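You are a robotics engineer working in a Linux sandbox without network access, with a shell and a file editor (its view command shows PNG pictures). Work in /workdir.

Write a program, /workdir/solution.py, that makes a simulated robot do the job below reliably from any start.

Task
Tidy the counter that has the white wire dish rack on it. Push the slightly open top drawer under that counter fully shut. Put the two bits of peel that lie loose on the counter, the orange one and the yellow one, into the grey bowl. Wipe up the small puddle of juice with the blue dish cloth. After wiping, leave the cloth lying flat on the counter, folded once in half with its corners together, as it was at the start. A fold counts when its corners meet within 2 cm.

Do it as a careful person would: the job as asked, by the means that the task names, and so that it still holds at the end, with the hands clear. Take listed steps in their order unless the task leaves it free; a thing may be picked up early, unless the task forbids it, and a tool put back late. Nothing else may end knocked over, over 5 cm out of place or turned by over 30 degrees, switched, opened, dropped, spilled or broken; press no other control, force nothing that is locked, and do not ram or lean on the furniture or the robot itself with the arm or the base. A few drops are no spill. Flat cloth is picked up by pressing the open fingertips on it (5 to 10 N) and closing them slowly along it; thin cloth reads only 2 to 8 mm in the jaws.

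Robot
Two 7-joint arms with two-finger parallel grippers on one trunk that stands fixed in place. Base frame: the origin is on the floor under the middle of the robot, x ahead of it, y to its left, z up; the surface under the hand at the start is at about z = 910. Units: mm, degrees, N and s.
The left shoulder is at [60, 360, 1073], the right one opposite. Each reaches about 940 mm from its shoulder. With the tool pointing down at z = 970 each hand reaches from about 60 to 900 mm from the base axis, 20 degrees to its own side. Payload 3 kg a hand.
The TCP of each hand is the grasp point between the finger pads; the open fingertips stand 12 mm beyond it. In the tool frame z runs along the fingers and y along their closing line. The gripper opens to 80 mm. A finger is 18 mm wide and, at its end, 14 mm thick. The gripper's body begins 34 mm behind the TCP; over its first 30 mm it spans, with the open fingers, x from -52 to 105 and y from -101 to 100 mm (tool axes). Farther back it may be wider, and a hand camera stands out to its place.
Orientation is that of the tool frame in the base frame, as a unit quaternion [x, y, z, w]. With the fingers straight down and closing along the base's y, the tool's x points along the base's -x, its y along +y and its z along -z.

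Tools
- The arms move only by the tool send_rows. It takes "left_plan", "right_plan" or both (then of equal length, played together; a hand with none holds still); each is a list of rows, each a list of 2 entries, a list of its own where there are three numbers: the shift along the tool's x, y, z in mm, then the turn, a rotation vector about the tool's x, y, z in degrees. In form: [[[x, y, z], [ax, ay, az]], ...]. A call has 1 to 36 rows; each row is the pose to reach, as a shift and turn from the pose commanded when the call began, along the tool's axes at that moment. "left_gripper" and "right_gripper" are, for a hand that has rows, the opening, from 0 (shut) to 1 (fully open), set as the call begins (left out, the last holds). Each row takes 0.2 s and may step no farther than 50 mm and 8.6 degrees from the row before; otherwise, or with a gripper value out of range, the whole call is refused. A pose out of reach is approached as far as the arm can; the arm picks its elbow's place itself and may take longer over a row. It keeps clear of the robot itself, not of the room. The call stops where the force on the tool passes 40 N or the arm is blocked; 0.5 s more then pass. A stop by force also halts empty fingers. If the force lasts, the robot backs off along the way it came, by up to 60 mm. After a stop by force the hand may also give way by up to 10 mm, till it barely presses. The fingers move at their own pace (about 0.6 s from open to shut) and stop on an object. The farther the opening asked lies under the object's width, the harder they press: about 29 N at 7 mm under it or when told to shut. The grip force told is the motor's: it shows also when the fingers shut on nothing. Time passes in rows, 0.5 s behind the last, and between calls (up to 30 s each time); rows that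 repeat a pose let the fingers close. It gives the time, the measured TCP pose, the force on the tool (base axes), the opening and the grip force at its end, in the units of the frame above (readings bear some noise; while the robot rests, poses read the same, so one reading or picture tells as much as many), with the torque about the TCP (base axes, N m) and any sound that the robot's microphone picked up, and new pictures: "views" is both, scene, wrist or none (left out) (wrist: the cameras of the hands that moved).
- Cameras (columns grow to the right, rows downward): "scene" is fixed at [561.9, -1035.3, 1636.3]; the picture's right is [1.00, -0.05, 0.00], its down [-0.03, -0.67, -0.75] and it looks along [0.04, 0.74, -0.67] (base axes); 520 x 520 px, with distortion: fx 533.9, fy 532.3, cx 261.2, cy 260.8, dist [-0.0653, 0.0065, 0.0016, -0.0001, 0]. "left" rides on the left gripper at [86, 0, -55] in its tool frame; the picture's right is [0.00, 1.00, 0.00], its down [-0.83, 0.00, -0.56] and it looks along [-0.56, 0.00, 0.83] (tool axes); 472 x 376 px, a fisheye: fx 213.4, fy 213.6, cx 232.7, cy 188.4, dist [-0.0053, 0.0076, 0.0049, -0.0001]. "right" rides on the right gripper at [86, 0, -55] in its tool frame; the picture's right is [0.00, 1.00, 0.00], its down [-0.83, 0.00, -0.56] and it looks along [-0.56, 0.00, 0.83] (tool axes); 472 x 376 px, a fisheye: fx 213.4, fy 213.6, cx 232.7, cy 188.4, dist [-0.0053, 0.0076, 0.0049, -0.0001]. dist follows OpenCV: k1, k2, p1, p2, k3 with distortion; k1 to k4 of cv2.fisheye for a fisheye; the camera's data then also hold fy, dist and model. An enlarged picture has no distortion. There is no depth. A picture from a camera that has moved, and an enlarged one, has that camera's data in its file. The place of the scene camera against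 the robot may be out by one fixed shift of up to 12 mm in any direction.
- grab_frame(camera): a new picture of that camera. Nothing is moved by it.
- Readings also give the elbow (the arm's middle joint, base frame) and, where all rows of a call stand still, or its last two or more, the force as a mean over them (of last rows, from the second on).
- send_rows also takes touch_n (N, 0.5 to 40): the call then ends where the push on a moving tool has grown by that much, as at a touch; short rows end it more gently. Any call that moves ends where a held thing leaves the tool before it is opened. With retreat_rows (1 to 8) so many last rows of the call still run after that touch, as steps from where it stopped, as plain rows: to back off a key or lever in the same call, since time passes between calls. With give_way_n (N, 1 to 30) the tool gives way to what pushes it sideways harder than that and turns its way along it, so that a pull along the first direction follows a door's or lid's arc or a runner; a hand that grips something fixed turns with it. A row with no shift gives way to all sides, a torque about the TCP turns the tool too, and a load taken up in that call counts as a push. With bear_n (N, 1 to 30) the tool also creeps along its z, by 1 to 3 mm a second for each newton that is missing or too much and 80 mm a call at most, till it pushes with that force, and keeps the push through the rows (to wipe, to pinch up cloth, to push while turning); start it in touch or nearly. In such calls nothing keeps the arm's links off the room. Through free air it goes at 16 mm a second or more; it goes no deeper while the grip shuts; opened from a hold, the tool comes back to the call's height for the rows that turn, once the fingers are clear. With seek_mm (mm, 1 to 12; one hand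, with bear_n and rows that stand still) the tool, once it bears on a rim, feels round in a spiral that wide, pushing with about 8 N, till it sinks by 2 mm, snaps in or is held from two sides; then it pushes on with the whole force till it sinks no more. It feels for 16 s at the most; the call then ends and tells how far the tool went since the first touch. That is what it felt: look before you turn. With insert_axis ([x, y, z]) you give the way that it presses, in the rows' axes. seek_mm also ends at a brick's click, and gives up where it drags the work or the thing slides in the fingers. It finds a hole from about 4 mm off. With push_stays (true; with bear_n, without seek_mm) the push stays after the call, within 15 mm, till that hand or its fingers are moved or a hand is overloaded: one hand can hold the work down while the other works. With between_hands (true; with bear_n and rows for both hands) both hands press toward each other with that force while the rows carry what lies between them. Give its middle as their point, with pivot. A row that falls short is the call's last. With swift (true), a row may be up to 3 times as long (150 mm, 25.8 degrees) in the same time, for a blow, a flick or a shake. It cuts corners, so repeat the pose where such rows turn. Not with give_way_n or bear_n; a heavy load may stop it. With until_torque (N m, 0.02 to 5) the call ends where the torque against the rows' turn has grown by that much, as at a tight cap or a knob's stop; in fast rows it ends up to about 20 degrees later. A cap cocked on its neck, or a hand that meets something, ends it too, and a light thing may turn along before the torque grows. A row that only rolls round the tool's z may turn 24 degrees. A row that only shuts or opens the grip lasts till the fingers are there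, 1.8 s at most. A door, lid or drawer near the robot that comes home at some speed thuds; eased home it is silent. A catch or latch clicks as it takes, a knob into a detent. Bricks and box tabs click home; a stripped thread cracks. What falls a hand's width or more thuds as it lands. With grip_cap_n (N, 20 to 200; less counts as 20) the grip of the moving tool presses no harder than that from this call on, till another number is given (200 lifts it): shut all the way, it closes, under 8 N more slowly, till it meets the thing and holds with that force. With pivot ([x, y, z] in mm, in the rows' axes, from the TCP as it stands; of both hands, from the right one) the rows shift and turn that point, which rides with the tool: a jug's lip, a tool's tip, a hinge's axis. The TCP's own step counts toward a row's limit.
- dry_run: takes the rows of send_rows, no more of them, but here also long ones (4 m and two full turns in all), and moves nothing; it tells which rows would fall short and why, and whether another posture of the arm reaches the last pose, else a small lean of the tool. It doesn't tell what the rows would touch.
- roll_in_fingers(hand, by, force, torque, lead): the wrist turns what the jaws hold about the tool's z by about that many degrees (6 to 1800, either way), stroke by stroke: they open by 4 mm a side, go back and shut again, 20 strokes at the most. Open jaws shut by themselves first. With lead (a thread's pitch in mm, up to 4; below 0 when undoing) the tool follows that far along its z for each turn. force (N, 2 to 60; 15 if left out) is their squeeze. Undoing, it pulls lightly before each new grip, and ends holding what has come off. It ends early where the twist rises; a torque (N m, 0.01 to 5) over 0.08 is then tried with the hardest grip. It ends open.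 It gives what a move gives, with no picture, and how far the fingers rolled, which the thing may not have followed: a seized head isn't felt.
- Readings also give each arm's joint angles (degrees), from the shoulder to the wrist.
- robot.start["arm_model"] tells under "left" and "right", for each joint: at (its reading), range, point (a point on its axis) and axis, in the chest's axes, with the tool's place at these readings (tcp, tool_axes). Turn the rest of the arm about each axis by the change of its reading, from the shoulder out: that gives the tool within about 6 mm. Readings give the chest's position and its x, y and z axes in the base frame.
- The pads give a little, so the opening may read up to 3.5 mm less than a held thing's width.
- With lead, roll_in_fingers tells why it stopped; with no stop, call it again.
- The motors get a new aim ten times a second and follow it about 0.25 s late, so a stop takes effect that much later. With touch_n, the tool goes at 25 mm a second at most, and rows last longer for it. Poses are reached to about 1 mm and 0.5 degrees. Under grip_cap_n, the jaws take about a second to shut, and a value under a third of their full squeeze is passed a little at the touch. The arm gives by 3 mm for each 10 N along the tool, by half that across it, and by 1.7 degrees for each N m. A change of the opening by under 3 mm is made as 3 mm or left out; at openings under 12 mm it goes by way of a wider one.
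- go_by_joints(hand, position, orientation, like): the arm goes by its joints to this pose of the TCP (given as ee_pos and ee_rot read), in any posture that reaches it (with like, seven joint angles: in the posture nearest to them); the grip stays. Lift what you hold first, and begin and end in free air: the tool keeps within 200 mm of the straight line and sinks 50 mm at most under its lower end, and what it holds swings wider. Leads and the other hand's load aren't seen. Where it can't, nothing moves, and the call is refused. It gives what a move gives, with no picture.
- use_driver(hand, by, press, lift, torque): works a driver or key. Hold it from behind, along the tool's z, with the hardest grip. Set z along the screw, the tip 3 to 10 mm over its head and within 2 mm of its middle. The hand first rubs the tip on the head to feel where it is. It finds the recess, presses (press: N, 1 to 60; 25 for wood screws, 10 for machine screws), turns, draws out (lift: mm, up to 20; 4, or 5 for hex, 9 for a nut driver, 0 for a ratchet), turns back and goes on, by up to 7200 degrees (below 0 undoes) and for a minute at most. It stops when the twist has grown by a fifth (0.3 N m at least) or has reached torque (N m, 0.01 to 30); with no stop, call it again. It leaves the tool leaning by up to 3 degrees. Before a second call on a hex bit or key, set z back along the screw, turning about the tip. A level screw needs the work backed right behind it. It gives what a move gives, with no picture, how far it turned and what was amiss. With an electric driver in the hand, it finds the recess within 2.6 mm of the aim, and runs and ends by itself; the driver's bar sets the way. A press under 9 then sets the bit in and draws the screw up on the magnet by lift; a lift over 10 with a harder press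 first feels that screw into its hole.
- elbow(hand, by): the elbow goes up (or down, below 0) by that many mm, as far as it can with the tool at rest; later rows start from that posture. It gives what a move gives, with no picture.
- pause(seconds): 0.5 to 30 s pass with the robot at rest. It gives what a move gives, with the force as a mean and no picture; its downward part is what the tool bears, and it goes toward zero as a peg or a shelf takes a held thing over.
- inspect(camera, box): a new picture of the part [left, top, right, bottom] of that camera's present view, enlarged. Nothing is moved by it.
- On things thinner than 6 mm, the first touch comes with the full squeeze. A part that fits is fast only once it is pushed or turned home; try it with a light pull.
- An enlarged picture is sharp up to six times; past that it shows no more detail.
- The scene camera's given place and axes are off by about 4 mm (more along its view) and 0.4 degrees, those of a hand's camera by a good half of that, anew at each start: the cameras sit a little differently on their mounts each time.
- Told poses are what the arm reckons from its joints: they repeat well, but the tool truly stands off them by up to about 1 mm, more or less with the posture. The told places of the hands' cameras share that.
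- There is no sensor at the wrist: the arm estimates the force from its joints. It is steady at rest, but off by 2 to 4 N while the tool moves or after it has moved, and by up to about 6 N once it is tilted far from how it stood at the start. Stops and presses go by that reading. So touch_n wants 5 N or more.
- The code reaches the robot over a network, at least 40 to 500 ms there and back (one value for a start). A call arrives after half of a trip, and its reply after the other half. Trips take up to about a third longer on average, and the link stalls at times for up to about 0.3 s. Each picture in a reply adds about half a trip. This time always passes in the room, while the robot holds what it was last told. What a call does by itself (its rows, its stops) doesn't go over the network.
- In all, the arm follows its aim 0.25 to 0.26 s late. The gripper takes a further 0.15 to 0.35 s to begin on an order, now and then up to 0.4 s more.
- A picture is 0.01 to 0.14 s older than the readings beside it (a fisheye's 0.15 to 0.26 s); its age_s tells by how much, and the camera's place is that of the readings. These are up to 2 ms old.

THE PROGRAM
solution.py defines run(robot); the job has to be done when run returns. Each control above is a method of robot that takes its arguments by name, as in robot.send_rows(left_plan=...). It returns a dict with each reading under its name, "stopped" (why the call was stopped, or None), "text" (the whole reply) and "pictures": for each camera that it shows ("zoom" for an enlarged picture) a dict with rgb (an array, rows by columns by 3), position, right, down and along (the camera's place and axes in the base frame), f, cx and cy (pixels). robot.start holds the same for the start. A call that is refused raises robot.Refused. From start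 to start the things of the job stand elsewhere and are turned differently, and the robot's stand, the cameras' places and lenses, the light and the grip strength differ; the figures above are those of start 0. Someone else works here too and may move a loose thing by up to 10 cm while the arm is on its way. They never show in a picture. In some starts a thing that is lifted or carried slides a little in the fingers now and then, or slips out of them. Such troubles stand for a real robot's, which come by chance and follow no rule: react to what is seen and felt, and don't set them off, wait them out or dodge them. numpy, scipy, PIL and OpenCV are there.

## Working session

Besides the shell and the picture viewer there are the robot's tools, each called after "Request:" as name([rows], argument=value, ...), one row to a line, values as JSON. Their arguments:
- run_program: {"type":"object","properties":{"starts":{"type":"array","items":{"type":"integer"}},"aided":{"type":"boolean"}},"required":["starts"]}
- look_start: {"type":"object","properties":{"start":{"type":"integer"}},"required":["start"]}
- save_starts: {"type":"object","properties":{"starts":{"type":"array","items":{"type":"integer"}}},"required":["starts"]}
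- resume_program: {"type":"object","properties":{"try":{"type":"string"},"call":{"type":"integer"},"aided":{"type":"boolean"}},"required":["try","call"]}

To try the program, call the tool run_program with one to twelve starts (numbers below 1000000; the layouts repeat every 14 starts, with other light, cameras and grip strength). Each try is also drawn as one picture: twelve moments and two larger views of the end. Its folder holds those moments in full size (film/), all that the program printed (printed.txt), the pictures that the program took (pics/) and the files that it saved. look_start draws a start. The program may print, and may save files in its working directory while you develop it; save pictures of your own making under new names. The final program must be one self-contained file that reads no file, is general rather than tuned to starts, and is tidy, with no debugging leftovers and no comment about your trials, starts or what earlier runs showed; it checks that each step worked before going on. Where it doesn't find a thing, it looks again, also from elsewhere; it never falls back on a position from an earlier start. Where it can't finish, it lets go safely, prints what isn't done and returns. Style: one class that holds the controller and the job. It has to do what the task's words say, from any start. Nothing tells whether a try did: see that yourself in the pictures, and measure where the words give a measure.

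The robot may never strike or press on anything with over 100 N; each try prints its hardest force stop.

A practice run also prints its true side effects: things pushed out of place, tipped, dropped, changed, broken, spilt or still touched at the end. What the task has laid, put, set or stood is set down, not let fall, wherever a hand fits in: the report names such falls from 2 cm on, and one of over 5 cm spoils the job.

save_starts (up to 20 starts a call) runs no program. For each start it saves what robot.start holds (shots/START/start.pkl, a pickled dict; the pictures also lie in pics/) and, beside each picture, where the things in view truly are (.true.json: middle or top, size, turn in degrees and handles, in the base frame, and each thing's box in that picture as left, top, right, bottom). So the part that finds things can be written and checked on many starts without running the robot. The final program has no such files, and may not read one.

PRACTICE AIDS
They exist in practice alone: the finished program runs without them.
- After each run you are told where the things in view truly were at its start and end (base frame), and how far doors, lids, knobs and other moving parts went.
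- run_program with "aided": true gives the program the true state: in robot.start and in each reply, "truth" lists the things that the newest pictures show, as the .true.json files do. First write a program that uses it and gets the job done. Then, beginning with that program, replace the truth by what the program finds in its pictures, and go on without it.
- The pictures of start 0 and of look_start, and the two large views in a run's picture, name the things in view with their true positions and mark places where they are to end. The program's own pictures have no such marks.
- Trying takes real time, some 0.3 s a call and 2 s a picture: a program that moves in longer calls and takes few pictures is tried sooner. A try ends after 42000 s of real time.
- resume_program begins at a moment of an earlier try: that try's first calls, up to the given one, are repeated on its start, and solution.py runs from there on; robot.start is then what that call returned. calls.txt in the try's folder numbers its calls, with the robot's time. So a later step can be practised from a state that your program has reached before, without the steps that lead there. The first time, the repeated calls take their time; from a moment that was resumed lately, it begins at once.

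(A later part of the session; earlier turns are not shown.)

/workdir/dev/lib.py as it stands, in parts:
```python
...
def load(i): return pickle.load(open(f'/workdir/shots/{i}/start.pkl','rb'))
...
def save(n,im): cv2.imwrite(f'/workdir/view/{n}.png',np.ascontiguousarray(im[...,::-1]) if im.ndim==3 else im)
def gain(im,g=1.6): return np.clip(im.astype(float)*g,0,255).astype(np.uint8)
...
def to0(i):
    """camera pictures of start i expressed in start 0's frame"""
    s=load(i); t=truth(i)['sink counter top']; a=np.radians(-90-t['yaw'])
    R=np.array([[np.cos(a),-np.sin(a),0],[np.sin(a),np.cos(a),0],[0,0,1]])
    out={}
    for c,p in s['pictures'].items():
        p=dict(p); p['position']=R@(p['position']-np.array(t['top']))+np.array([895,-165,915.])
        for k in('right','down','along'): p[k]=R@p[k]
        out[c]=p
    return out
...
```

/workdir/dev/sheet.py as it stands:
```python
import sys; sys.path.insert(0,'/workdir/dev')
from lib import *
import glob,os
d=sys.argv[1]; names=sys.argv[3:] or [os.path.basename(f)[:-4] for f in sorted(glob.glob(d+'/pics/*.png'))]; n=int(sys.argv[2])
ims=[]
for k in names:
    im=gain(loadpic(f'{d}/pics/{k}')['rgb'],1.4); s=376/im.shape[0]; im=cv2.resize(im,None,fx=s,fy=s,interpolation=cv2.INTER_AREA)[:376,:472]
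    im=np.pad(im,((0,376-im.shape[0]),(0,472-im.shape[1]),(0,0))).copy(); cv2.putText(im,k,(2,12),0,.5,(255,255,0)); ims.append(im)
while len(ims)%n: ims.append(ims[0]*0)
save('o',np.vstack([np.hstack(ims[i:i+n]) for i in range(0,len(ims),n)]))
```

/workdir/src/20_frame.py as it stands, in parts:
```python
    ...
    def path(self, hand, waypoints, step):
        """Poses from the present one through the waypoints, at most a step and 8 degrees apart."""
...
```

Request:
run_program(starts=[0,6])

```text
start 0: the program ran to its end; ended at 209 s after 65 calls; force stops 1, the hardest at 40 N; side effects: none; picture: runs/007_start0/film.png
truly, at the start (base frame, mm): towel cabinet top drawer middle [763.0, 126.0, 761.0], slid to 60.0 (shut 0.0, open 400.0); orange peel middle [683.0, -196.0, 922.0], turned -168.0 degrees; scrap bowl top [656.0, -346.0, 920.0], turned 24.0 degrees; lemon rind middle [630.0, -122.0, 922.0], turned 179.0 degrees; dish cloth middle [710.0, 151.0, 921.0], its own corners [[599.0, 206.0, 918.0], [599.0, 202.0, 925.0], [819.0, 200.0, 924.0], [819.0, 204.0, 918.0]], 52% lying open; sink counter top [895.0, -165.0, 915.0], turned -90.0 degrees; scrap bowl middle [656.0, -346.0, 938.0], turned 24.0 degrees; potato peel middle [656.0, -346.0, 927.0], turned 24.0 degrees; dish rack middle [990.0, 60.0, 978.0], turned -90.0 degrees; mug middle [704.0, -570.0, 963.0], turned -150.0 degrees
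truly, at the end (base frame, mm): towel cabinet top drawer middle [823.0, 126.0, 761.0], slid to 0.0 (shut 0.0, open 400.0); orange peel middle [675.0, -340.0, 934.0], turned 171.0 degrees; scrap bowl top [657.0, -347.0, 920.0], turned 24.0 degrees; lemon rind middle [662.0, -370.0, 936.0], turned 102.0 degrees; dish cloth middle [709.0, 148.0, 921.0], its own corners [[598.0, 205.0, 918.0], [599.0, 201.0, 925.0], [818.0, 195.0, 924.0], [818.0, 199.0, 918.0]], 52% lying open; sink counter top [895.0, -165.0, 915.0], turned -90.0 degrees; scrap bowl middle [657.0, -347.0, 938.0], turned 24.0 degrees; potato peel middle [656.0, -346.0, 927.0], turned 24.0 degrees; mug middle [704.0, -570.0, 963.0], turned -150.0 degrees
truly, parts that move: towel cabinet top drawer slides from 0 (shut) to 400 (open) mm: 60 at the start, -0 to 60 on the way, 0 at the end; towel cabinet second drawer slides from 0 (shut) to 400 (open) mm: 0 at the start, 0 to 0 on the way, 0 at the end; towel cabinet third drawer slides from 0 (shut) to 400 (open) mm: 0 at the start, 0 to 0 on the way, 0 at the end; cutlery cabinet top drawer slides from 0 (shut) to 400 (open) mm: 0 at the start, 0 to 0 on the way, 0 at the end; cutlery cabinet second drawer slides from 0 (shut) to 400 (open) mm: 0 at the start, 0 to 0 on the way, 0 at the end; dishwasher power button slides from 0 (shut) to 2 (open) mm: -0 at the start, -0 to -0 on the way, -0 at the end
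 0.1 q [4, 18, -5, 114, 3, 49, 76] 
  [51] 158.5 {'right_plan': 3} [663.8, -369.6, 996.8] F [-1, 0, 0] w 29.4 0.0 q [4, 14, -6, 112, 2, 54, 76] 
lay_in_bowl ok
  [52] 162.3 {'right_plan': 14, 'views': 'wrist'} [654.9, -348.3, 1075.0] F [-3, 0, 2] w 29.4 0.1 q [1, 8, 0, 108, 0, 64, 1] 
survey {'juice': ([731, -3], 2682.0), 'bowl': ([661, -350], 0.79)}
bowl_contents (1159, {'orange peel': 596.25, 'yellow peel': 839.25})
  [53] 165.1 {'right_plan': 7, 'right_gripper': 1.0} [397.8, -449.9, 1173.3] F [-1, 0, 0] w 79.8 0.0 q [-7, -39, -6, 139, -4, 79, 4] 
  [54] 169.3 {'left_plan': 16, 'views': 'wrist'} [729.7, -3.3, 1075.6] F [-1, 0, -1] w 80.0 0.1 q [24, 46, 8, 50, -6, 85, 16] 
survey {'juice': ([728, 0], 2988.0)}
  [55] 171.8 {'left_plan': 5, 'views': 'wrist'} [711.1, 141.4, 1075.5] F [-2, 0, -3] w 80.0 0.0 q [14, 25, 6, 83, -2, 72, 11] 
survey {'cloth': ([710, 148], 23896.74, 219.0, 107.0), 'juice': ([727, 1], 2808.0)}
plan_wipe yaw -1 tilt 0 crowd 0.00 cost 0.00 at [710, 148]
  [56] 174.2 {'left_plan': 5, 'views': 'wrist', 'left_gripper': np.float64(0.6707435197674905)} [710.7, 148.3, 964.6] F [-1, 0, -3] w 54.1 0.1 q [14, 30, 5, 93, -3, 58, 18] 
survey {'juice': ([725, 4], 2520.0)}
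lies_there True
  [57] 178.1 {'left_plan': 16, 'touch_n': 5.0} [710.1, 147.2, 935.0] F [0, 1, 0] w 53.8 0.0 q [14, 32, 5, 94, -3, 54, 18] stopped in row 12 (left hand): the force on the tool changed by as muc
  [58] 179.6 {'left_plan': 3, 'bear_n': 8.0} [710.2, 146.8, 932.8] F [-2, 2, 9] w 53.8 0.0 q [14, 32, 5, 94, -3, 54, 18] 
  [59] 186.9 {'left_plan': 32, 'bear_n': 8.0} [706.3, -19.8, 932.7] F [-1, 4, 10] w 53.6 0.2 q [26, 45, 6, 71, -5, 64, 31] 
  [60] 194.2 {'left_plan': 32, 'bear_n': 8.0} [706.1, -22.2, 933.0] F [0, 4, 10] w 53.6 0.1 q [27, 45, 6, 71, -5, 64, 32] 
  [61] 198.4 {'left_plan': 16, 'bear_n': 8.0} [709.6, 144.5, 933.0] F [-2, -4, 7] w 53.8 0.0 q [15, 32, 4, 94, -3, 54, 18] 
  [62] 200.3 {'left_plan': 5} [708.8, 146.4, 968.4] F [0, -1, -2] w 54.1 0.0 q [15, 29, 4, 92, -3, 59, 18] 
  [63] 203.1 {'left_plan': 9, 'views': 'wrist'} [729.2, -0.2, 1075.3] F [0, -1, 0] w 54.1 0.0 q [24, 45, 8, 52, -6, 84, 16] 
survey {}
juice_left 0.007
  [64] 205.6 {'left_plan': 5, 'views': 'wrist'} [711.7, 141.1, 1074.4] F [-1, 0, -1] w 54.1 0.1 q [14, 26, 6, 82, -3, 72, 10] 
survey {'cloth': ([708, 146], 23600.45, 217.0, 106.0)}
  [65] 209.2 {'left_plan': 10, 'left_gripper': 1.0} [396.6, 450.1, 1174.5] F [-2, -1, -2] w 80.0 0.1 q [-4, -39, -9, 139, -5, 79, 6] 
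The counter is tidy.

start 6: the program ran to its end; ended at 117 s after 42 calls; force stops 0; side effects: none; picture: runs/007_start6/film.png
truly, at the start (base frame, mm): towel cabinet top drawer middle [629.0, -450.0, 761.0], slid to 60.0 (shut 0.0, open 400.0); orange peel middle [419.0, -494.0, 922.0], turned -93.0 degrees; scrap bowl top [216.0, -820.0, 920.0], turned 132.0 degrees; lemon rind middle [276.0, -725.0, 922.0], turned 79.0 degrees; dish cloth middle [609.0, -395.0, 921.0], its own corners [[569.0, -278.0, 918.0], [567.0, -281.0, 925.0], [721.0, -438.0, 924.0], [724.0, -435.0, 918.0]], 52% lying open; sink counter top [516.0, -750.0, 915.0], turned -135.0 degrees
truly, at the end (base frame, mm): towel cabinet top drawer middle [629.0, -450.0, 761.0], slid to 60.0 (shut 0.0, open 400.0); orange peel middle [235.0, -809.0, 931.0], turned 116.0 degrees; scrap bowl top [216.0, -820.0, 920.0], turned 132.0 degrees; lemon rind middle [204.0, -837.0, 926.0], turned 139.0 degrees; dish cloth middle [584.0, -362.0, 918.0], its own corners [[552.0, -252.0, 893.0], [547.0, -252.0, 901.0], [695.0, -405.0, 924.0], [698.0, -402.0, 918.0]], 51% lying open; sink counter top [516.0, -750.0, 915.0], turned -135.0 degrees
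truly, parts that move: towel cabinet top drawer slides from 0 (shut) to 400 (open) mm: 60 at the start, 60 to 60 on the way, 60 at the end; cutlery cabinet top drawer slides from 0 (shut) to 400 (open) mm: 0 at the start, 0 to 0 on the way, 0 at the end; towel cabinet second drawer slides from 0 (shut) to 400 (open) mm: 0 at the start, 0 to 0 on the way, 0 at the end; cutlery cabinet second drawer slides from 0 (shut) to 400 (open) mm: 0 at the start, 0 to 0 on the way, 0 at the end
951.5] F [-1, -4, 2] w 46.5 0.0 q [-55, 1, -18, 136, 0, 42, 58] 
  [29] 75.8 {'right_plan': 3} [200.8, -836.8, 996.0] F [0, -4, 0] w 46.5 0.1 q [-55, -3, -19, 134, -2, 49, 59] 
lay_in_bowl ok
  [30] 79.2 {'right_plan': 14, 'views': 'wrist'} [215.6, -822.9, 1076.0] F [-2, -4, 0] w 46.5 0.2 q [-47, -11, -23, 130, -5, 61, -10] 
survey {'bowl': ([214, -822], 0.75)}
bowl_contents (1162, {'orange peel': 756.0, 'yellow peel': 558.0})
  [31] 82.6 {'right_plan': 12, 'views': 'wrist'} [509.0, -519.7, 1073.7] F [0, -4, -1] w 46.5 0.0 q [-26, -12, 6, 132, 1, 60, 12] 
survey {'cloth': ([605, -403], 24344.19, 216.0, 111.0), 'juice': ([516, -518], 2934.0)}
  [32] 84.6 {'right_plan': 5, 'views': 'wrist'} [605.8, -402.5, 1074.9] F [-1, -3, -1] w 46.5 0.1 q [-18, 0, 14, 118, 0, 62, 20] 
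survey {'cloth': ([608, -401], 23779.81, 219.0, 107.0), 'juice': ([517, -517], 2916.0)}
plan_wipe yaw -1 tilt 0 crowd 0.00 cost 0.00 at [608, -401]
  [33] 86.6 {'right_plan': 6, 'views': 'wrist', 'right_gripper': np.float64(0.6663326070774995)} [607.3, -401.5, 965.7] F [0, -4, 1] w 53.5 0.0 q [-17, 8, 13, 125, -3, 47, 44] 
survey {'juice': ([517, -512], 2619.0)}
lies_there True
  [34] 90.0 {'right_plan': 16, 'touch_n': 5.0} [609.0, -401.1, 935.5] F [0, -2, 2] w 53.3 0.0 q [-17, 11, 12, 126, -4, 43, 44] stopped in row 12 (right hand): the force on the tool changed by as mu
  [35] 91.2 {'right_plan': 3, 'bear_n': 8.0} [608.8, -401.3, 934.1] F [-1, -2, 6] w 53.3 0.1 q [-17, 11, 12, 126, -4, 43, 44] 
  [36] 98.1 {'right_plan': 32, 'bear_n': 8.0} [486.9, -516.9, 933.6] F [2, 1, 7] w 53.3 0.1 q [-25, -3, 4, 145, 0, 38, 25] 
  [37] 105.1 {'right_plan': 32, 'bear_n': 8.0} [487.2, -517.9, 933.4] F [4, 1, 8] w 53.3 0.1 q [-24, -3, 4, 145, 0, 38, 26] 
  [38] 109.0 {'right_plan': 17, 'bear_n': 8.0} [584.6, -367.6, 933.5] F [-1, -4, 8] w 53.3 0.1 q [-13, 8, 12, 132, -3, 41, 48] 
  [39] 110.6 {'right_plan': 5} [585.3, -367.1, 969.5] F [1, -1, 0] w 53.5 0.1 q [-13, 4, 12, 130, -2, 47, 46] 
  [40] 113.1 {'right_plan': 10, 'views': 'wrist'} [515.4, -519.2, 1073.6] F [-1, -2, -1] w 53.5 0.1 q [-19, -11, 0, 131, 0, 60, 12] 
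survey {'cloth': ([585, -375], 22501.48, 202.0, 112.0)}
juice_left 0.010
  [41] 115.3 {'right_plan': 6, 'views': 'wrist'} [584.5, -365.0, 1075.0] F [0, -2, 1] w 53.5 0.1 q [-10, -4, 10, 123, 1, 61, 22] 
survey {'cloth': ([586, -370], 22772.53, 210.0, 107.0)}
  [42] 117.1 {'right_plan': 5, 'right_gripper': 1.0} [397.9, -451.6, 1175.6] F [0, -1, -2] w 79.9 0.0 q [-15, -38, 0, 139, 0, 79, 0]
```

```bash
cd /workdir && head -75 runs/007_start0/printed.txt | cut -c1-260; echo; head -24 runs/007_start6/printed.txt | cut -c1-260; tail -3 runs/007_start6/printed.txt | cut -c1-200
```

```text
survey {'cloth': ([712, 147], 24575.91, 222.0, 109.0), 'yellow': ([628, -125], 957.5), 'orange': ([680, -199], 1138.65), 'juice': ([729, -3], 2880.0)}
survey {'cloth': ([714, 148], 25402.0, 221.0, 113.0), 'yellow': ([631, -125], 856.25), 'orange': ([685, -200], 960.03), 'juice': ([733, 0], 2925.0), 'bowl': ([661, -354], 0.77)}
  [1] 3.3 {'right_plan': 6, 'right_gripper': 1.0} [398.8, -449.4, 1170.3] F [-1, -1, 1] w 80.0 0.1 q [-4, -39, -8, 140, -5, 79, 6] 
  [2] 6.0 {'left_plan': 9, 'views': 'wrist'} [390.3, 98.7, 1069.9] F [0, 0, -2] w 80.0 0.1 q [19, -23, 18, 142, 8, 60, 32] 
survey {'cloth': ([698, 147], 19588.12, 229.0, 104.0)}
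  [3] 8.9 {'left_plan': 7, 'views': 'wrist'} [389.2, -101.8, 1070.1] F [0, 1, -1] w 80.0 0.1 q [24, 4, 31, 114, -2, 62, 56] 
survey {'yellow': ([630, -124], 934.89), 'orange': ([684, -199], 1187.56)}
locate_knobs [[598.0, 122.0, 419.0], [596.0, -317.0, 420.0], [601.0, 123.0, 611.0], [597.0, -316.0, 612.0], [541.0, 123.0, 774.0], [597.0, -315.0, 776.0], [598.0, 283.0, 830.0]]
find_open_drawer (array([ -39.84702976,  125.25701991, -135.74840275]), np.float64(57.72785067021854), 'left', 0.0)
  [4] 12.6 {'left_plan': 12, 'left_gripper': 1.0} [396.8, 450.3, 1171.2] F [-2, -2, -3] w 80.0 0.1 q [0, -40, -12, 140, -7, 79, 7] 
  [5] 16.8 {'right_plan': 13, 'right_gripper': 0.0} [390.3, 62.5, 1101.2] F [0, 1, 0] w 0.0 22.7 q [16, -4, 36, 118, 3, 65, 50] 
  [6] 23.2 {} [390.1, 63.8, 1100.3] F [1, 1, 2] w 0.0 22.4 q [43, -8, 24, 139, -91, 60, -141] 
  [7] 26.5 {'right_plan': 11} [490.2, 61.8, 745.7] F [1, 0, 2] w 0.0 22.1 q [46, 48, 11, 118, -122, 73, -108] 
  [8] 33.5 {'right_plan': 35, 'touch_n': 10} [602.1, 63.5, 746.5] F [-1, 1, 0] w 0.0 22.7 q [41, 54, 7, 103, -128, 64, -113] stopped in row 31 (right hand): the force on the tool changed by as mu heard: thud
  [9] 35.9 {'right_plan': 6, 'touch_n': 18} [602.1, 63.4, 746.5] F [-2, 0, 2] w 0.0 22.7 q [41, 54, 7, 103, -128, 64, -112] stopped in row 6 (right hand): the force on the tool changed by as muc
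  [10] 39.6 {'right_plan': 14} [391.8, 64.9, 1101.4] F [-1, 2, 1] w 0.0 23.0 q [47, -8, 20, 138, -91, 61, -142] 
  [11] 45.2 {} [390.0, 64.3, 1099.8] F [-1, -1, 0] w 0.0 22.7 q [19, -3, 32, 118, 2, 65, 51] 
  [12] 48.4 {'right_plan': 11, 'right_gripper': 1.0} [399.9, -450.8, 1170.7] F [-1, 1, 1] w 79.8 0.1 q [-4, -38, -8, 139, -5, 79, 5] 
  [13] 51.9 {'left_plan': 11, 'views': 'wrist'} [389.3, 98.8, 1069.7] F [-1, -1, -1] w 80.0 0.0 q [18, -23, 19, 142, 8, 61, 32] 
survey {'cloth': ([699, 147], 19982.03, 229.0, 104.0)}
  [14] 54.8 {'left_plan': 7, 'views': 'wrist'} [388.9, -101.6, 1070.8] F [-2, 0, -2] w 80.0 0.1 q [23, 4, 32, 114, -2, 62, 56] 
survey {'yellow': ([630, -125], 994.07), 'orange': ([684, -200], 1112.01)}
locate_knobs [[600.0, 122.0, 419.0], [598.0, -317.0, 420.0], [601.0, 123.0, 610.0], [598.0, -317.0, 611.0], [598.0, -315.0, 776.0], [601.0, 123.0, 774.0]]
  [15] 58.6 {'left_plan': 12, 'left_gripper': 1.0} [397.6, 451.7, 1168.8] F [-2, 0, -1] w 80.0 0.1 q [0, -39, -12, 140, -7, 79, 7] 
  [16] 61.4 {'right_plan': 9, 'views': 'wrist'} [660.7, -354.4, 1068.1] F [-1, 0, 3] w 79.8 0.1 q [4, 9, -4, 107, 0, 64, 0] 
survey {'yellow': ([630, -123], 1077.9), 'orange': ([684, -197], 1027.38), 'juice': ([732, 4], 2745.0), 'bowl': ([661, -350], 0.82)}
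bowl_contents (374, {'orange peel': 29.25, 'yellow peel': 0.0})
  [17] 63.9 {'right_plan': 5, 'views': 'wrist'} [685.2, -197.9, 1071.4] F [-3, -1, 3] w 79.8 0.1 q [12, 17, 3, 96, -1, 67, 8] 
survey {'yellow': ([631, -125], 876.53), 'orange': ([685, -200], 943.96), 'juice': ([734, 2], 2997.0), 'bowl': ([661, -356], 0.75)}
plan_grasp yaw 35 tilt 0 crowd 0.00 cost 0.11 at [685, -200]
  [18] 66.8 {'right_plan': 7, 'views': 'wrist', 'right_gripper': np.float64(0.684998441197154)} [685.5, -200.4, 960.4] F [-1, -2, 1] w 55.0 0.2 q [9, 23, 6, 104, -3, 53, -18] 
survey {'yellow': ([633, -119], 1185.44), 'orange': ([688, -197], 1012.72)}
  [19] 70.8 {'right_plan': 16, 'touch_n': 5.0} [688.2, -196.1, 927.1] F [-1, 0, 2] w 55.0 0.1 q [10, 27, 5, 104, -3, 50, -18] stopped in row 13 (right hand): the force on the tool changed by as mu
touch_counter top 915.1
  [20] 73.1 {'right_plan': 7, 'grip_cap_n': 20, 'right_gripper': 0.0} [688.2, -196.3, 929.1] F [-2, 1, 2] w 28.5 18.8 q [10, 26, 5, 104, -3, 50, -18] 
pick_up ok
bowl_contents (353, {'orange peel': 24.75, 'yellow peel': 0.0})
plan_release yaw 31 tilt 0 crowd 0.00 cost 0.07 at [678, -340]
  [21] 76.4 {'right_plan': 11, 'views': 'wrist'} [676.6, -340.4, 989.0] F [0, 0, 2] w 28.5 18.6 q [0, 16, 2, 109, 0, 54, -29] 
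survey {'yellow': ([633, -126], 1312.35), 'bowl': ([663, -348], 0.82)}
  [22] 80.3 {'right_plan': 12, 'touch_n': 5.0} [678.9, -340.0, 950.6] F [0, -1, 2] w 28.5 18.4 q [0, 20, 2, 110, 0, 50, -29] 
  [23] 82.4 {'right_plan': 4, 'right_gripper': 0.50625} [678.8, -340.0, 950.9] F [0, 0, 2] w 40.7 0.1 q [0, 20, 2, 110, 0, 50, -29] 
  [24] 84.0 {'right_plan': 3} [678.7, -340.2, 996.1] F [-2, 0, 0] w 40.7 0.0 q [0, 16, 2, 108, 0, 56, -29] 
lay_in_bowl ok
  [25] 86.5 {'right_plan': 8, 'views': 'wrist'} [662.6, -348.3, 1074.8] F [0, 0, 0] w 40.7 0.0 q [2, 9, -1, 106, 0, 64, 1] 
survey {'yellow': ([628, -127], 1002.37), 'juice': ([728, -3], 2610.0), 'bowl': ([659, -350], 0.8)}
bowl_contents (622, {'orange peel': 492.75, 'yellow peel': 0.0})
  [26] 88.3 {'right_plan': 2, 'views': 'wrist'} [658.9, -350.3, 1074.5] F [-1, 1, 3] w 40.7 0.1 q [2, 9, -1, 107, 0, 64, 0] 
survey {'yellow': ([630, -127], 1002.3), 'juice': ([729, -3], 2655.0), 'bowl': ([661, -350], 0.8)}
bowl_contents (615, {'orange peel': 524.25, 'yellow peel': 0.0})
  [27] 91.1 {'right_plan': 7, 'views': 'wrist'} [629.9, -126.3, 1075.2] F [-3, 1, 3] w 40.7 0.1 q [14, 12, 9, 103, -2, 66, 13] 
survey {'cloth': ([712, 144], 25047.78, 218.0, 114.0), 'yellow': ([630, -125], 791.96), 'bowl': ([661, -352], 0.81)}
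plan_grasp yaw -7 tilt 0 crowd 0.00 cost 0.03 at [630, -125]
  [28] 93.8 {'right_plan': 6, 'views': 'wrist', 'right_gripper': np.float64(0.6066105986047795)} [628.9, -125.0, 964.4] F [0, 0, 2] w 48.5 0.1 q [16, 18, 7, 111, -3, 51, 32] 
survey {'yellow': ([628, -125], 815.48), 'juice': ([727, -3], 2502.0)}
  [29] 97.9 {'right_plan': 15, 'touch_n': 5.0} [628.8, -124.7, 927.2] F [0, 0, 2] w 48.8 0.0 q [16, 22, 7, 112, -3, 47, 32] stopped in row 14 (right hand): the force on the tool changed by as mu
touch_counter top 915.1
  [30] 100.3 {'right_plan': 7, 'grip_cap_n': 20, 'right_gripper': 0.0} [629.0, -124.9, 931.0] F [-1, 0, 6] w 22.8 17.8 q [16, 21, 7, 112, -3, 47, 32] 
pick_up ok
bowl_contents (615, {'orange peel': 524.25, 'yellow peel': 0.0})
plan_release yaw -79 tilt 0 crowd 0.00 cost 0.18 at [665, -370]
  [31] 102.5 {'right_plan': 15, 'views': 'wrist'} [636.0, -174.7, 987.3] F [-3, -1, 2] w 0.9 0.1 q [14, 15, 4, 112, -1, 53, 40] stopped in row 6 (right hand): the held thing left the tool; the comma
!! lay_in_bowl the right hand did not arrive (stopped in row 6 (right hand): the held thing left the tool; the commanded pose is now the measured one)
  [32] 105.4 {'right_plan': 9, 'views': 'wrist'} [660.9, -352.3, 1074.9] F [0, -1, 2] w 0.9 0.1 q [2, 9, -2, 106, 0, 65, 0] 
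survey {'yellow': ([609, -244], 850.85), 'juice': ([729, -4], 2628.0), 'bowl': ([659, -352], 0.8)}
bowl_contents (612, {'orange peel': 526.5, 'yellow peel': 0.0})
  [33] 107.8 {'right_plan': 5, 'views': 'wrist'} [609.1, -243.3, 1075.3] F [-2, 0, 2] w 0.9 0.0 q [8, 2, 4, 115, 0, 62, 6] 
survey {'yellow': ([608, -243], 842.48), 'juice': ([730, -2], 2718.0), 'bowl': ([659, -352], 0.78)}
plan_grasp yaw -68 tilt 0 crowd 0.00 cost 0.09 at [608, -243]
  [34] 111.8 {'right_plan': 13, 'views': 'wrist', 'right_gripper': np.float64(0.6296795679078612)} [608.3, -243.5, 964.9] F [-1, 0, 1] w 50.4 0.1 q [10, 10, 2, 123, -1, 48, 80] 
survey {'yellow': ([605, -239], 831.5)}
  [35] 116.2 {'right_plan': 17, 'touch_n': 5.0} [605.5, -238.0, 927.3] F [-2, 0, 2] w 50.4 0.1 q [11, 13, 2, 125, -1, 43, 81] stopped in row 15 (right hand): the force on the tool changed by as mu
touch_counter top 915.1
  [36] 118.5 {'right_plan': 7, 'grip_cap_n': 20, 'right_gripper': 0.0} [604.4, -238.8, 930.7] F [-2, 0, 4] w 21.4 19.2 q [11, 12, 2, 125, -1, 43, 81] 
pick_up ok

survey {'cloth': ([604, -394], 23987.21, 222.0, 106.0), 'orange': ([415, -490], 870.68), 'juice': ([513, -513], 2583.0)}
survey {'cloth': ([610, -402], 25185.98, 222.0, 112.0), 'orange': ([420, -498], 888.0), 'juice': ([518, -520], 2988.0), 'bowl': ([236, -794], 0.43), 'yellow': ([277, -730], 879.29)}
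  [1] 1.9 {'right_plan': 3, 'right_gripper': 1.0} [397.5, -450.9, 1171.0] F [0, -3, 1] w 79.9 0.1 q [-8, -38, -6, 140, -4, 79, 4] 
  [2] 4.2 {'left_plan': 9, 'views': 'wrist'} [335.7, -194.2, 1069.2] F [-1, -2, 0] w 79.9 0.0 q [48, 13, 17, 103, -4, 65, 22] 
survey {'cloth': ([585, -366], 15189.76, 218.0, 102.0)}
  [3] 6.3 {'left_plan': 7, 'views': 'wrist'} [202.8, -326.3, 1069.4] F [-1, -1, 0] w 79.9 0.0 q [62, 30, 21, 79, -11, 73, 39] 
!! locate_knobs the left hand did not arrive (out of reach)
!! find_open_drawer the left hand did not arrive (out of reach)
Not done: shutting the drawer (the left hand did not arrive (out of reach)).
  [4] 11.0 {'left_plan': 17, 'left_gripper': 1.0} [401.7, 450.2, 1170.2] F [0, -1, 0] w 79.9 0.1 q [19, -42, -25, 139, -17, 81, 17] 
  [5] 13.9 {'right_plan': 11, 'views': 'wrist'} [235.6, -793.5, 1069.1] F [-2, -4, 2] w 79.9 0.2 q [-30, -16, -36, 133, -11, 61, -3] 
survey {'bowl': ([218, -826], 0.81), 'yellow': ([275, -729], 867.54)}
bowl_contents (370, {'orange peel': 29.25, 'yellow peel': 0.0})
  [6] 16.7 {'right_plan': 10, 'views': 'wrist'} [419.9, -497.4, 1068.5] F [-2, -4, 1] w 79.9 0.0 q [-12, -29, -8, 148, -5, 61, 16] 
survey {'orange': ([419, -498], 892.52), 'juice': ([518, -519], 3015.0), 'yellow': ([276, -729], 951.47)}
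plan_grasp yaw -46 tilt 0 crowd 0.00 cost 0.08 at [419, -498]
  [7] 19.8 {'right_plan': 11, 'views': 'wrist', 'right_gripper': np.float64(0.6328730253669794)} [419.5, -498.6, 959.4] F [0, -2, 0] w 51.0 0.0 q [-22, -18, 1, 157, 1, 41, 69] 
survey {'orange': ([417, -497], 878.32), 'juice': ([515, -517], 2700.0)}
  [8] 23.1 {'right_plan': 15, 'touch_n': 5.0} [416.6, -497.0, 927.3] F [0, -2, 0] w 51.0 0.1 q [-22, -14, 1, 158, 1, 35, 69] stopped in row 12 (right hand): the force on the tool changed by as mu
touch_counter top 915.3
  [9] 25.0 {'right_plan': 7, 'grip_cap_n': 20, 'right_gripper': 0.0} [416.7, -497.1, 929.4] F [0, -2, -1] w 26.6 19.2 q [-22, -14, 1, 158, 1, 36, 69] 
pick_up ok
bowl_contents (350, {'orange peel': 29.25, 'yellow peel': 0.0})
plan_release yaw -126 tilt 0 crowd 0.00 cost 0.18 at [238, -823]
  [41] 115.3 {'right_plan': 6, 'views': 'wrist'} [584.5, -365.0, 1075.0] F [0, -2, 1] w 53.5 0.1 q [-10, -4, 10, 123, 1, 61, 22] 
survey {'cloth': ([586, -370], 22772.53, 210.0, 107.0)}
  [42] 117.1 {'right_plan': 5, 'right_gripper': 1.0} [397.9, -451.6, 1175.6] F [0, -1, -2] w 79.9 0.0 q [-15, -38, 0, 139, 0, 79, 0] 
```

```bash
cd /workdir && sed -n 76,112p runs/007_start0/printed.txt | cut -c1-260; python3 dev/sheet.py runs/007_start0 4 002_left 003_left 031_right 037_right 041_right 052_right 056_left 063_left; cp view/o.png view/a.png; python3 dev/sheet.py runs/007_start6 4 002_left 003_left 033_right 041_right; python3 -c "
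import cv2,numpy as np
cv2.imwrite('view/o.png',np.vstack([cv2.imread('view/a.png'),cv2.imread('view/o.png')]))"; ls runs/007_start0/pics | grep png | tr '\n' ' '
```

```text
bowl_contents (612, {'orange peel': 526.5, 'yellow peel': 0.0})
plan_release yaw -79 tilt 0 crowd 0.00 cost 0.09 at [663, -372]
  [37] 119.9 {'right_plan': 11, 'views': 'wrist'} [602.5, -239.0, 936.2] F [-2, 2, 4] w 18.6 19.7 q [11, 12, 2, 125, -1, 44, 81] stopped in row 2 (right hand): the force on the tool passed its limit 
!! lay_in_bowl the right hand did not arrive (stopped in row 2 (right hand): the force on the tool passed its limit at 40 N (the readings are from after the stop); the commanded pose is now the measured one)
  [38] 122.4 {'right_plan': 7} [633.4, -178.7, 964.6] F [0, 1, 2] w 18.4 16.5 q [14, 16, 4, 113, -2, 51, 87] 
  [39] 125.6 {'right_plan': 12, 'touch_n': 5.0} [632.3, -180.0, 936.9] F [0, 1, 2] w 18.4 16.2 q [14, 18, 4, 115, -2, 48, 87] stopped in row 11 (right hand): the force on the tool changed by as mu
  [40] 127.5 {'right_plan': 4, 'right_gripper': 0.38} [632.4, -180.0, 936.9] F [0, 1, 2] w 30.6 0.1 q [14, 18, 4, 115, -2, 48, 87] 
  [41] 129.0 {'right_plan': 3} [632.4, -180.1, 981.7] F [1, 1, 0] w 30.6 0.1 q [14, 15, 4, 113, -2, 53, 87] 
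  [42] 132.8 {'right_plan': 14, 'views': 'wrist'} [659.5, -351.8, 1074.8] F [-2, 0, 2] w 30.6 0.1 q [0, 9, 0, 106, 0, 65, 0] 
survey {'yellow': ([635, -186], 893.09), 'juice': ([730, -4], 2628.0), 'bowl': ([661, -350], 0.78)}
bowl_contents (617, {'orange peel': 517.5, 'yellow peel': 0.0})
  [43] 135.6 {'right_plan': 6, 'views': 'wrist'} [634.5, -185.9, 1074.5] F [1, 0, 1] w 30.6 0.0 q [9, 9, 8, 107, -1, 64, 10] 
survey {'cloth': ([712, 141], 24316.38, 217.0, 113.0), 'yellow': ([634, -185], 817.0), 'juice': ([731, -4], 2790.0), 'bowl': ([659, -352], 0.81)}
plan_grasp yaw -63 tilt 0 crowd 0.00 cost 0.09 at [634, -185]
  [44] 139.5 {'right_plan': 12, 'views': 'wrist', 'right_gripper': np.float64(0.640210793717251)} [633.8, -185.7, 965.0] F [0, 1, 4] w 51.5 0.1 q [14, 16, 3, 114, -1, 50, 81] 
survey {'yellow': ([630, -181], 815.37)}
  [45] 142.4 {'right_plan': 17, 'touch_n': 5.0} [631.0, -180.7, 949.8] F [-1, -1, 2] w 51.5 0.1 q [15, 17, 3, 115, -1, 48, 82] stopped in row 8 (right hand): the force on the tool changed by as muc
  [46] 145.3 {'right_plan': 11, 'touch_n': 5.0} [630.4, -180.7, 927.2] F [0, 1, 0] w 51.3 0.1 q [15, 19, 3, 116, -2, 45, 82] stopped in row 10 (right hand): the force on the tool changed by as mu
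touch_counter top 915.1
  [47] 147.6 {'right_plan': 7, 'grip_cap_n': 20, 'right_gripper': 0.0} [630.6, -180.4, 930.3] F [-3, -1, 4] w 22.8 19.3 q [15, 18, 3, 116, -2, 46, 82] 
pick_up ok
bowl_contents (617, {'orange peel': 517.5, 'yellow peel': 0.0})
plan_release yaw -79 tilt 0 crowd 0.00 cost 0.14 at [665, -370]
  [48] 151.2 {'right_plan': 13, 'views': 'wrist'} [665.0, -370.4, 987.1] F [-2, 2, 1] w 17.5 17.5 q [4, 15, -6, 112, 2, 53, 76] 
survey {'bowl': ([655, -348], 0.72)}
  [49] 154.9 {'right_plan': 12, 'touch_n': 5.0} [664.4, -369.2, 951.5] F [0, 0, 1] w 17.5 17.9 q [4, 18, -5, 114, 3, 49, 76] 
  [50] 157.0 {'right_plan': 4, 'right_gripper': 0.36875} [664.5, -369.2, 951.2] F [0, 0, 1] w 29.4 0.1 q [4, 18, -5, 114, 3, 49, 76] 
  [51] 158.5 {'right_plan': 3} [663.8, -369.6, 996.8] F [-1, 0, 0] w 29.4 0.0 q [4, 14, -6, 112, 2, 54, 76] 
lay_in_bowl ok
  [52] 162.3 {'right_plan': 14, 'views': 'wrist'} [654.9, -348.3, 1075.0] F [-3, 0, 2] w 29.4 0.1 q [1, 8, 0, 108, 0, 64, 1] 
survey {'juice': ([731, -3], 2682.0), 'bowl': ([661, -350], 0.79)}
bowl_contents (1159, {'orange peel': 596.25, 'yellow peel': 839.25})
  [53] 165.1 {'right_plan': 7, 'right_gripper': 1.0} [397.8, -449.9, 1173.3] F [-1, 0, 0] w 79.8 0.0 q [-7, -39, -6, 139, -4, 79, 4] 
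  [54] 169.3 {'left_plan': 16, 'views': 'wrist'} [729.7, -3.3, 1075.6] F [-1, 0, -1] w 80.0 0.1 q [24, 46, 8, 50, -6, 85, 16] 
survey {'juice': ([728, 0], 2988.0)}
  [55] 171.8 {'left_plan': 5, 'views': 'wrist'} [711.1, 141.4, 1075.5] F [-2, 0, -3] w 80.0 0.0 q [14, 25, 6, 83, -2, 72, 11] 
survey {'cloth': ([710, 148], 23896.74, 219.0, 107.0), 'juice': ([727, 1], 2808.0)}
000_left.png 000_right.png 000_scene.png 002_left.png 004_left.png 019_left.png 021_left.png 024_right.png 025_right.png 027_right.png 031_right.png 037_right.png 038_right.png 040_right.png 041_right.png 046_right.png 047_right.png 048_right.png 050_right.png 054_right.png 061_right.png 062_right.png 063_right.png 069_right.png 074_right.png 076_left.png 078_left.png 079_left.png 088_left.png 089_left.png Traceback (most recent call last):
  File "/workdir/dev/sheet.py", line 7, in <module>
    im=gain(loadpic(f'{d}/pics/{k}')['rgb'],1.4); s=376/im.shape[0]; im=cv2.resize(im,None,fx=s,fy=s,interpolation=cv2.INTER_AREA)[:376,:472]
            ~~~~~~~^^^^^^^^^^^^^^^^^
  File "/workdir/dev/lib.py", line 45, in loadpic
    p=json.load(open(f+'.json')); p['rgb']=cv2.imread(f+'.png')[...,::-1].copy()
                ~~~~^^^^^^^^^^^
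FileNotFoundError: [Errno 2] No such file or directory: 'runs/007_start0/pics/003_left.json'
Traceback (most recent call last):
  File "/workdir/dev/sheet.py", line 7, in <module>
    im=gain(loadpic(f'{d}/pics/{k}')['rgb'],1.4); s=376/im.shape[0]; im=cv2.resize(im,None,fx=s,fy=s,interpolation=cv2.INTER_AREA)[:376,:472]
            ~~~~~~~^^^^^^^^^^^^^^^^^
  File "/workdir/dev/lib.py", line 45, in loadpic
    p=json.load(open(f+'.json')); p['rgb']=cv2.imread(f+'.png')[...,::-1].copy()
                ~~~~^^^^^^^^^^^
FileNotFoundError: [Errno 2] No such file or directory: 'runs/007_start6/pics/033_right.json'
```

```bash
cd /workdir && ls runs/007_start0; cat >> dev/lib.py <<'E'
def runlog(d):
    import glob
    return pickle.load(open(glob.glob(f'/workdir/runs/{d}/**/log.pkl',recursive=True)[0],'rb'))
E
cat > dev/ls.py <<'E'
import sys; sys.path.insert(0,'/workdir/dev')
from lib import *
ims=[]; n=4
for a in sys.argv[1:]:
    d,ks=a.split(':'); L=runlog(d)
    for k in ks.split(','):
        for cam,p in L[int(k)][2]['pictures'].items():
            if cam=='scene': continue
            im=gain(p['rgb'],1.4); cv2.putText(im,f'{d[-6:]} {k}',(2,12),0,.5,(255,255,0)); ims.append(im)
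while len(ims)%n: ims.append(ims[0]*0)
save('o',np.vstack([np.hstack(ims[i:i+n]) for i in range(0,len(ims),n)]))
E
python3 dev/ls.py 007_start0:2,3,28,31,34,37,48,52 007_start6:2,3,33,41
```

```text
calls.txt
film
film.png
log.pkl
pics
printed.txt
solution.py
```

View /workdir/view/o.png

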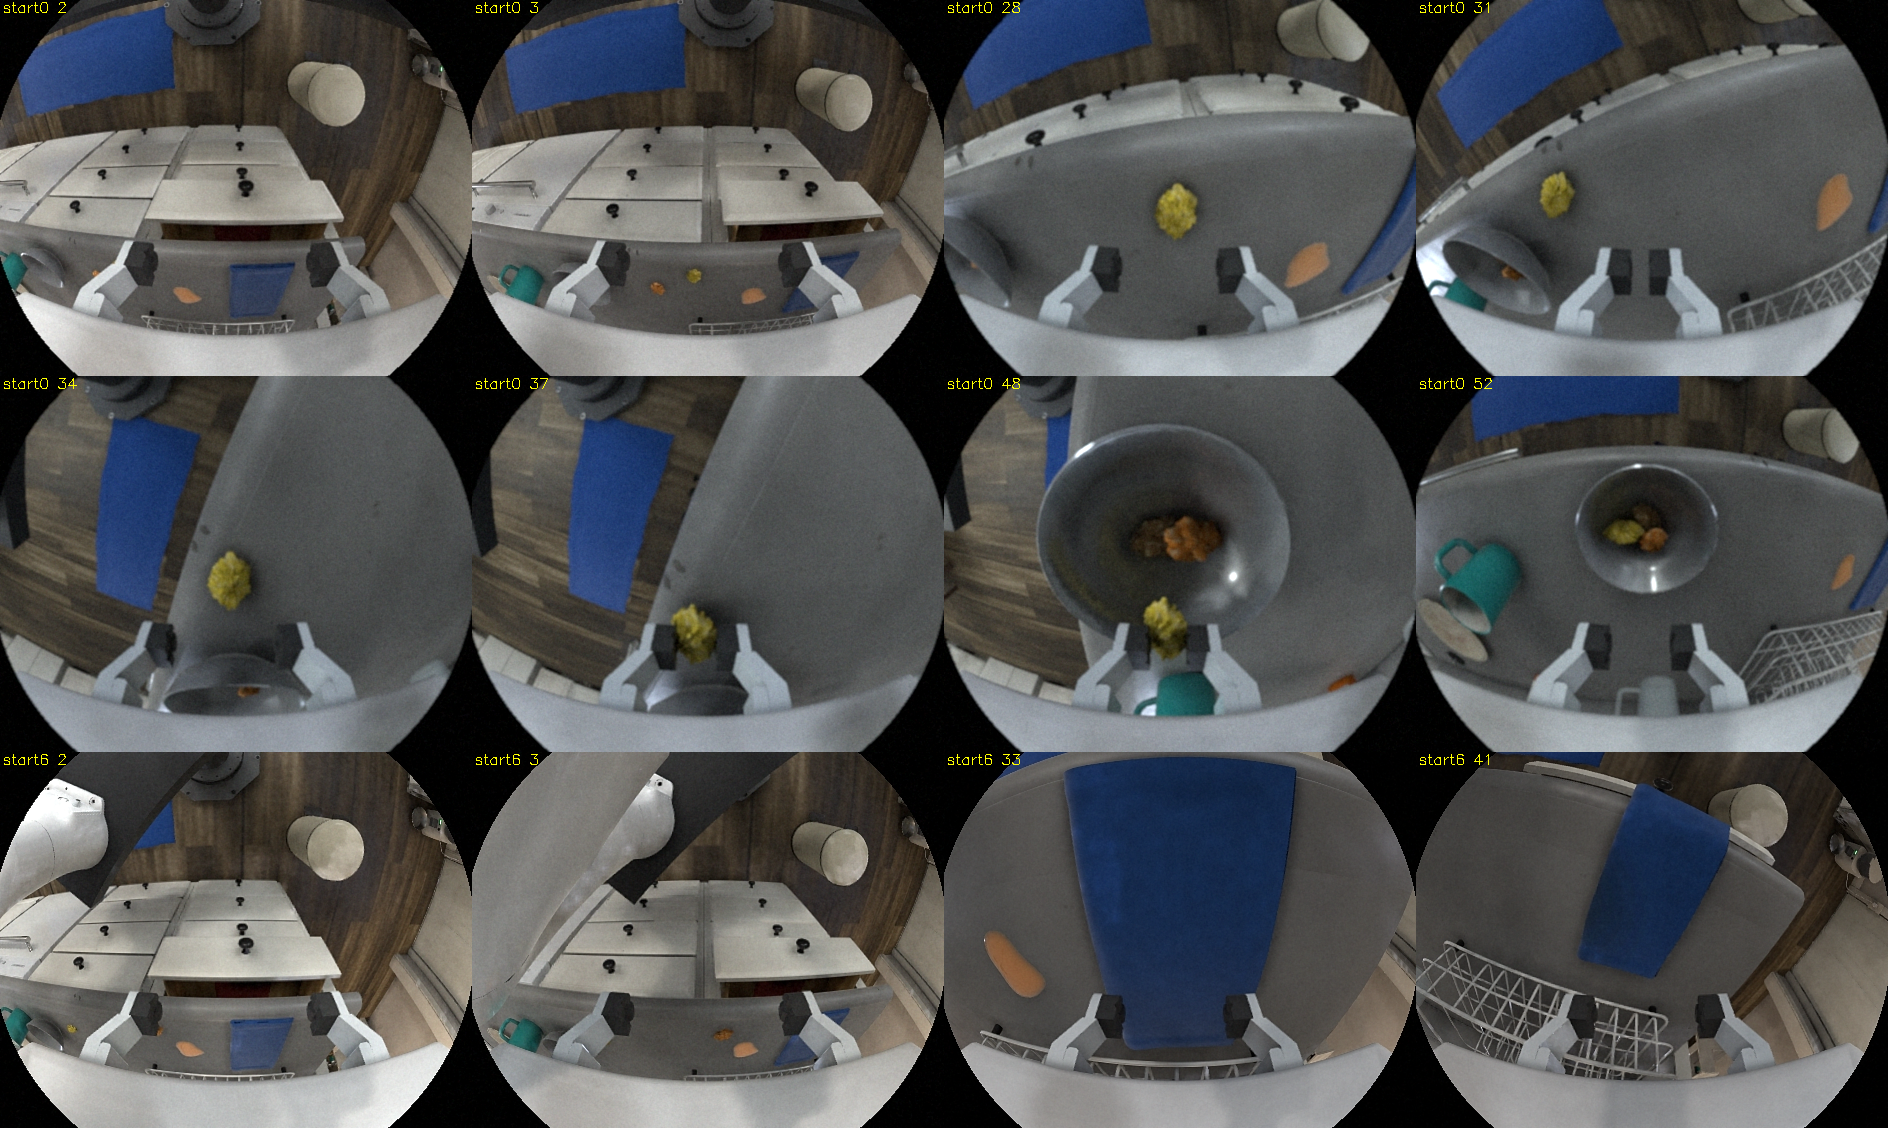

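```bash
cd /workdir && sed -n 24,60p runs/007_start6/printed.txt | cut -c1-220; python3 - <<'E'
import sys; sys.path.insert(0,'/workdir/dev')
from lib import *
L=runlog('007_start0')
for k in (31,37): print(L[k][2]['text'][:1500]); print()
E
```

```text
plan_release yaw -126 tilt 0 crowd 0.00 cost 0.18 at [238, -823]
  [10] 29.6 {'right_plan': 20, 'views': 'wrist'} [236.3, -822.2, 989.8] F [1, -1, 0] w 26.6 19.2 q [-52, -3, -17, 135, -1, 48, 103] 
survey {'bowl': ([212, -820], 0.66)}
  [11] 32.8 {'right_plan': 12, 'touch_n': 5.0} [238.1, -822.7, 951.4] F [1, -2, -1] w 26.6 19.5 q [-52, 1, -17, 136, 0, 42, 102] 
  [12] 34.4 {'right_plan': 4, 'right_gripper': 0.48250000000000004} [238.1, -822.6, 951.5] F [1, -2, -1] w 38.6 0.0 q [-52, 1, -17, 136, 0, 42, 102] 
  [13] 35.5 {'right_plan': 3} [237.6, -822.2, 996.1] F [0, -2, -1] w 38.6 0.0 q [-52, -4, -17, 134, -1, 49, 104] 
lay_in_bowl ok
  [14] 39.9 {'right_plan': 19, 'views': 'wrist'} [212.4, -820.7, 1075.2] F [1, -2, 0] w 38.6 0.0 q [-42, -12, -28, 130, -7, 60, -8] 
survey {'bowl': ([214, -822], 0.76), 'yellow': ([272, -730], 842.36)}
bowl_contents (784, {'orange peel': 751.5, 'yellow peel': 0.0})
  [15] 41.1 {'right_plan': 2, 'views': 'wrist'} [213.4, -822.1, 1075.8] F [-1, -2, 0] w 38.6 0.1 q [-42, -12, -28, 130, -6, 61, -8] 
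survey {'bowl': ([214, -822], 0.74), 'yellow': ([272, -730], 851.13)}
bowl_contents (780, {'orange peel': 731.25, 'yellow peel': 0.0})
  [16] 42.9 {'right_plan': 4, 'views': 'wrist'} [271.8, -728.7, 1074.9] F [-1, -4, 0] w 38.6 0.0 q [-38, -23, -20, 140, -9, 61, 0] 
survey {'bowl': ([217, -822], 0.83), 'yellow': ([274, -728], 808.69)}
plan_grasp yaw -65 tilt 0 crowd 0.00 cost 0.06 at [274, -728]
  [17] 45.9 {'right_plan': 11, 'views': 'wrist', 'right_gripper': np.float64(0.6418134416996751)} [273.7, -728.2, 965.1] F [1, -2, 1] w 51.7 0.2 q [-46, -12, -14, 149, -4, 43, 53] 
survey {'yellow': ([276, -723], 737.4)}
  [18] 49.6 {'right_plan': 16, 'touch_n': 5.0} [275.5, -723.6, 927.6] F [0, -2, 2] w 51.7 0.0 q [-46, -7, -14, 151, -3, 36, 53] stopped in row 14 (right hand): the force on the tool changed by as mu
touch_counter top 915.3
  [19] 51.6 {'right_plan': 7, 'grip_cap_n': 20, 'right_gripper': 0.0} [275.4, -723.5, 930.7] F [0, -1, 4] w 22.8 17.6 q [-46, -8, -14, 151, -3, 37, 53] 
pick_up ok
bowl_contents (780, {'orange peel': 731.25, 'yellow peel': 0.0})
plan_release yaw -77 tilt 0 crowd 0.04 cost 0.13 at [203, -839]
  [20] 53.0 {'right_plan': 11, 'views': 'wrist'} [266.5, -737.2, 988.9] F [-1, -1, 0] w 0.0 0.0 q [-47, -14, -15, 147, -5, 47, 54] stopped in row 4 (right hand): the held thing left the tool; the comma
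!! lay_in_bowl the right hand did not arrive (stopped in row 4 (right hand): the held thing left the tool; the commanded pose is now the measured one)
  [21] 55.8 {'right_plan': 11, 'views': 'wrist'} [216.2, -822.2, 1075.0] F [0, -1, -1] w 0.0 0.0 q [-42, -12, -28, 130, -6, 61, -8] 
survey {'bowl': ([214, -822], 0.76), 'yellow': ([277, -726], 850.78)}
bowl_contents (759, {'orange peel': 672.75, 'yellow peel': 0.0})
  [22] 57.4 {'right_plan': 4, 'views': 'wrist'} [277.2, -725.4, 1075.7] F [-2, -3, 1] w 0.0 0.0 q [-38, -23, -20, 140, -8, 62, 0] 
survey {'juice': ([510, -520], 2718.0), 'bowl': ([217, -819], 0.8), 'yellow': ([278, -724], 758.38)}
plan_grasp yaw -104 tilt 0 crowd 0.00 cost 0.53 at [278, -724]
  [23] 61.4 {'right_plan': 16, 'views': 'wrist', 'right_gripper': np.float64(0.7311907341585318)} [278.6, -724.8, 965.1] F [0, -1, -1] w 57.8 0.1 q [-52, -12, -7, 149, -2, 43, 92] 
survey {'yellow': ([279, -721], 713.86)}
  [24] 65.1 {'right_plan': 16, 'touch_n': 5.0} [279.2, -721.4, 927.3] F [0, 0, 2] w 57.8 0.1 q [-51, -7, -8, 151, -1, 36, 91] stopped in row 14 (right hand): the force on the tool changed by as mu
touch_counter top 915.3
  [25] 67.1 {'right_plan': 7, 'grip_cap_n': 20, 'right_gripper': 0.0} [279.0, -721.0, 929.5] F [0, -1, 0] w 34.4 18.6 q [-51, -8, -8, 151, -2, 36, 91] 
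t: 102.5
left_ee_pos: [398.8, 451.1, 1169.0]
left_ee_rot: [-0.131, 0.991, -0.001, 0.0]
left_force: [-1.2, 1.0, -1.7]
left_wrist_torque: [0.0, -0.13, 0.02]
left_grip_width: 80.0
left_grasp_force: 0.0
left_joint angles: [0.0, -39.1, -11.7, 139.6, -7.3, 78.9, 7.3]
left_elbow: [-75.9, 377.1, 1369.0]
right_ee_pos: [636.0, -174.7, 987.3]
right_ee_rot: [0.192, 0.981, 0.004, -0.002]
right_force: [-2.8, -1.0, 1.9]
right_wrist_torque: [0.03, -0.28, -0.05]
right_grip_width: 0.9
right_grasp_force: 0.1
right_joint angles: [13.8, 14.7, 4.1, 112.0, -0.7, 53.3, 40.3]
right_elbow: [214.1, -316.1, 1358.0]
right joints allow a turn about the tool's z of: [80.0, -280.0]
chest position: [-0.0, -0.0, 1073.0]
chest axes: [[1.0, 0.0, 0.0], [0.0, 1.0, 0.0001], [0.0, -0.0001, 1.0]]
stopped in row 6 (right hand): the held thing left the tool; the commanded pose is now the measured one

t: 119.9
left_ee_pos: [398.9, 451.3, 1168.9]
left_ee_rot: [-0.131, 0.991, -0.001, 0.0]
left_force: [-2.1, 0.4, 0.8]
left_wrist_torque: [0.02, -0.19, -0.02]
left_grip_width: 80.0
left_grasp_force: 0.1
left_joint angles: [0.0, -39.1, -11.7, 139.6, -7.3, 78.9, 7.3]
left_elbow: [-75.9, 377.1, 1369.0]
right_ee_pos: [602.5, -239.0, 936.2]
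right_ee_rot: [0.56, 0.829, -0.005, -0.002]
right_force: [-2.2, 1.9, 3.6]
right_wrist_torque: [-0.27, 0.04, 0.03]
right_grip_width: 18.6
right_grasp_force: 19.7
right_joint angles: [10.7, 11.8, 2.0, 124.6, -1.0, 44.2, 81.4]
right_elbow: [202.1, -329.9, 1365.1]
right joints allow a turn about the tool's z of: [40.0, -330.0]
chest position: [0.1, 0.1, 1073.0]
chest axes: [[1.0, 0.0, -0.0001], [0.0, 1.0, 0.0], [0.0001, 0.0, 1.0]]
stops so far: 1, the hardest at 40 N
stopped in row 2 (right hand): the force on the tool passed its limit at 40 N (the readings are from after the stop); the commanded pose is now the measured one
```

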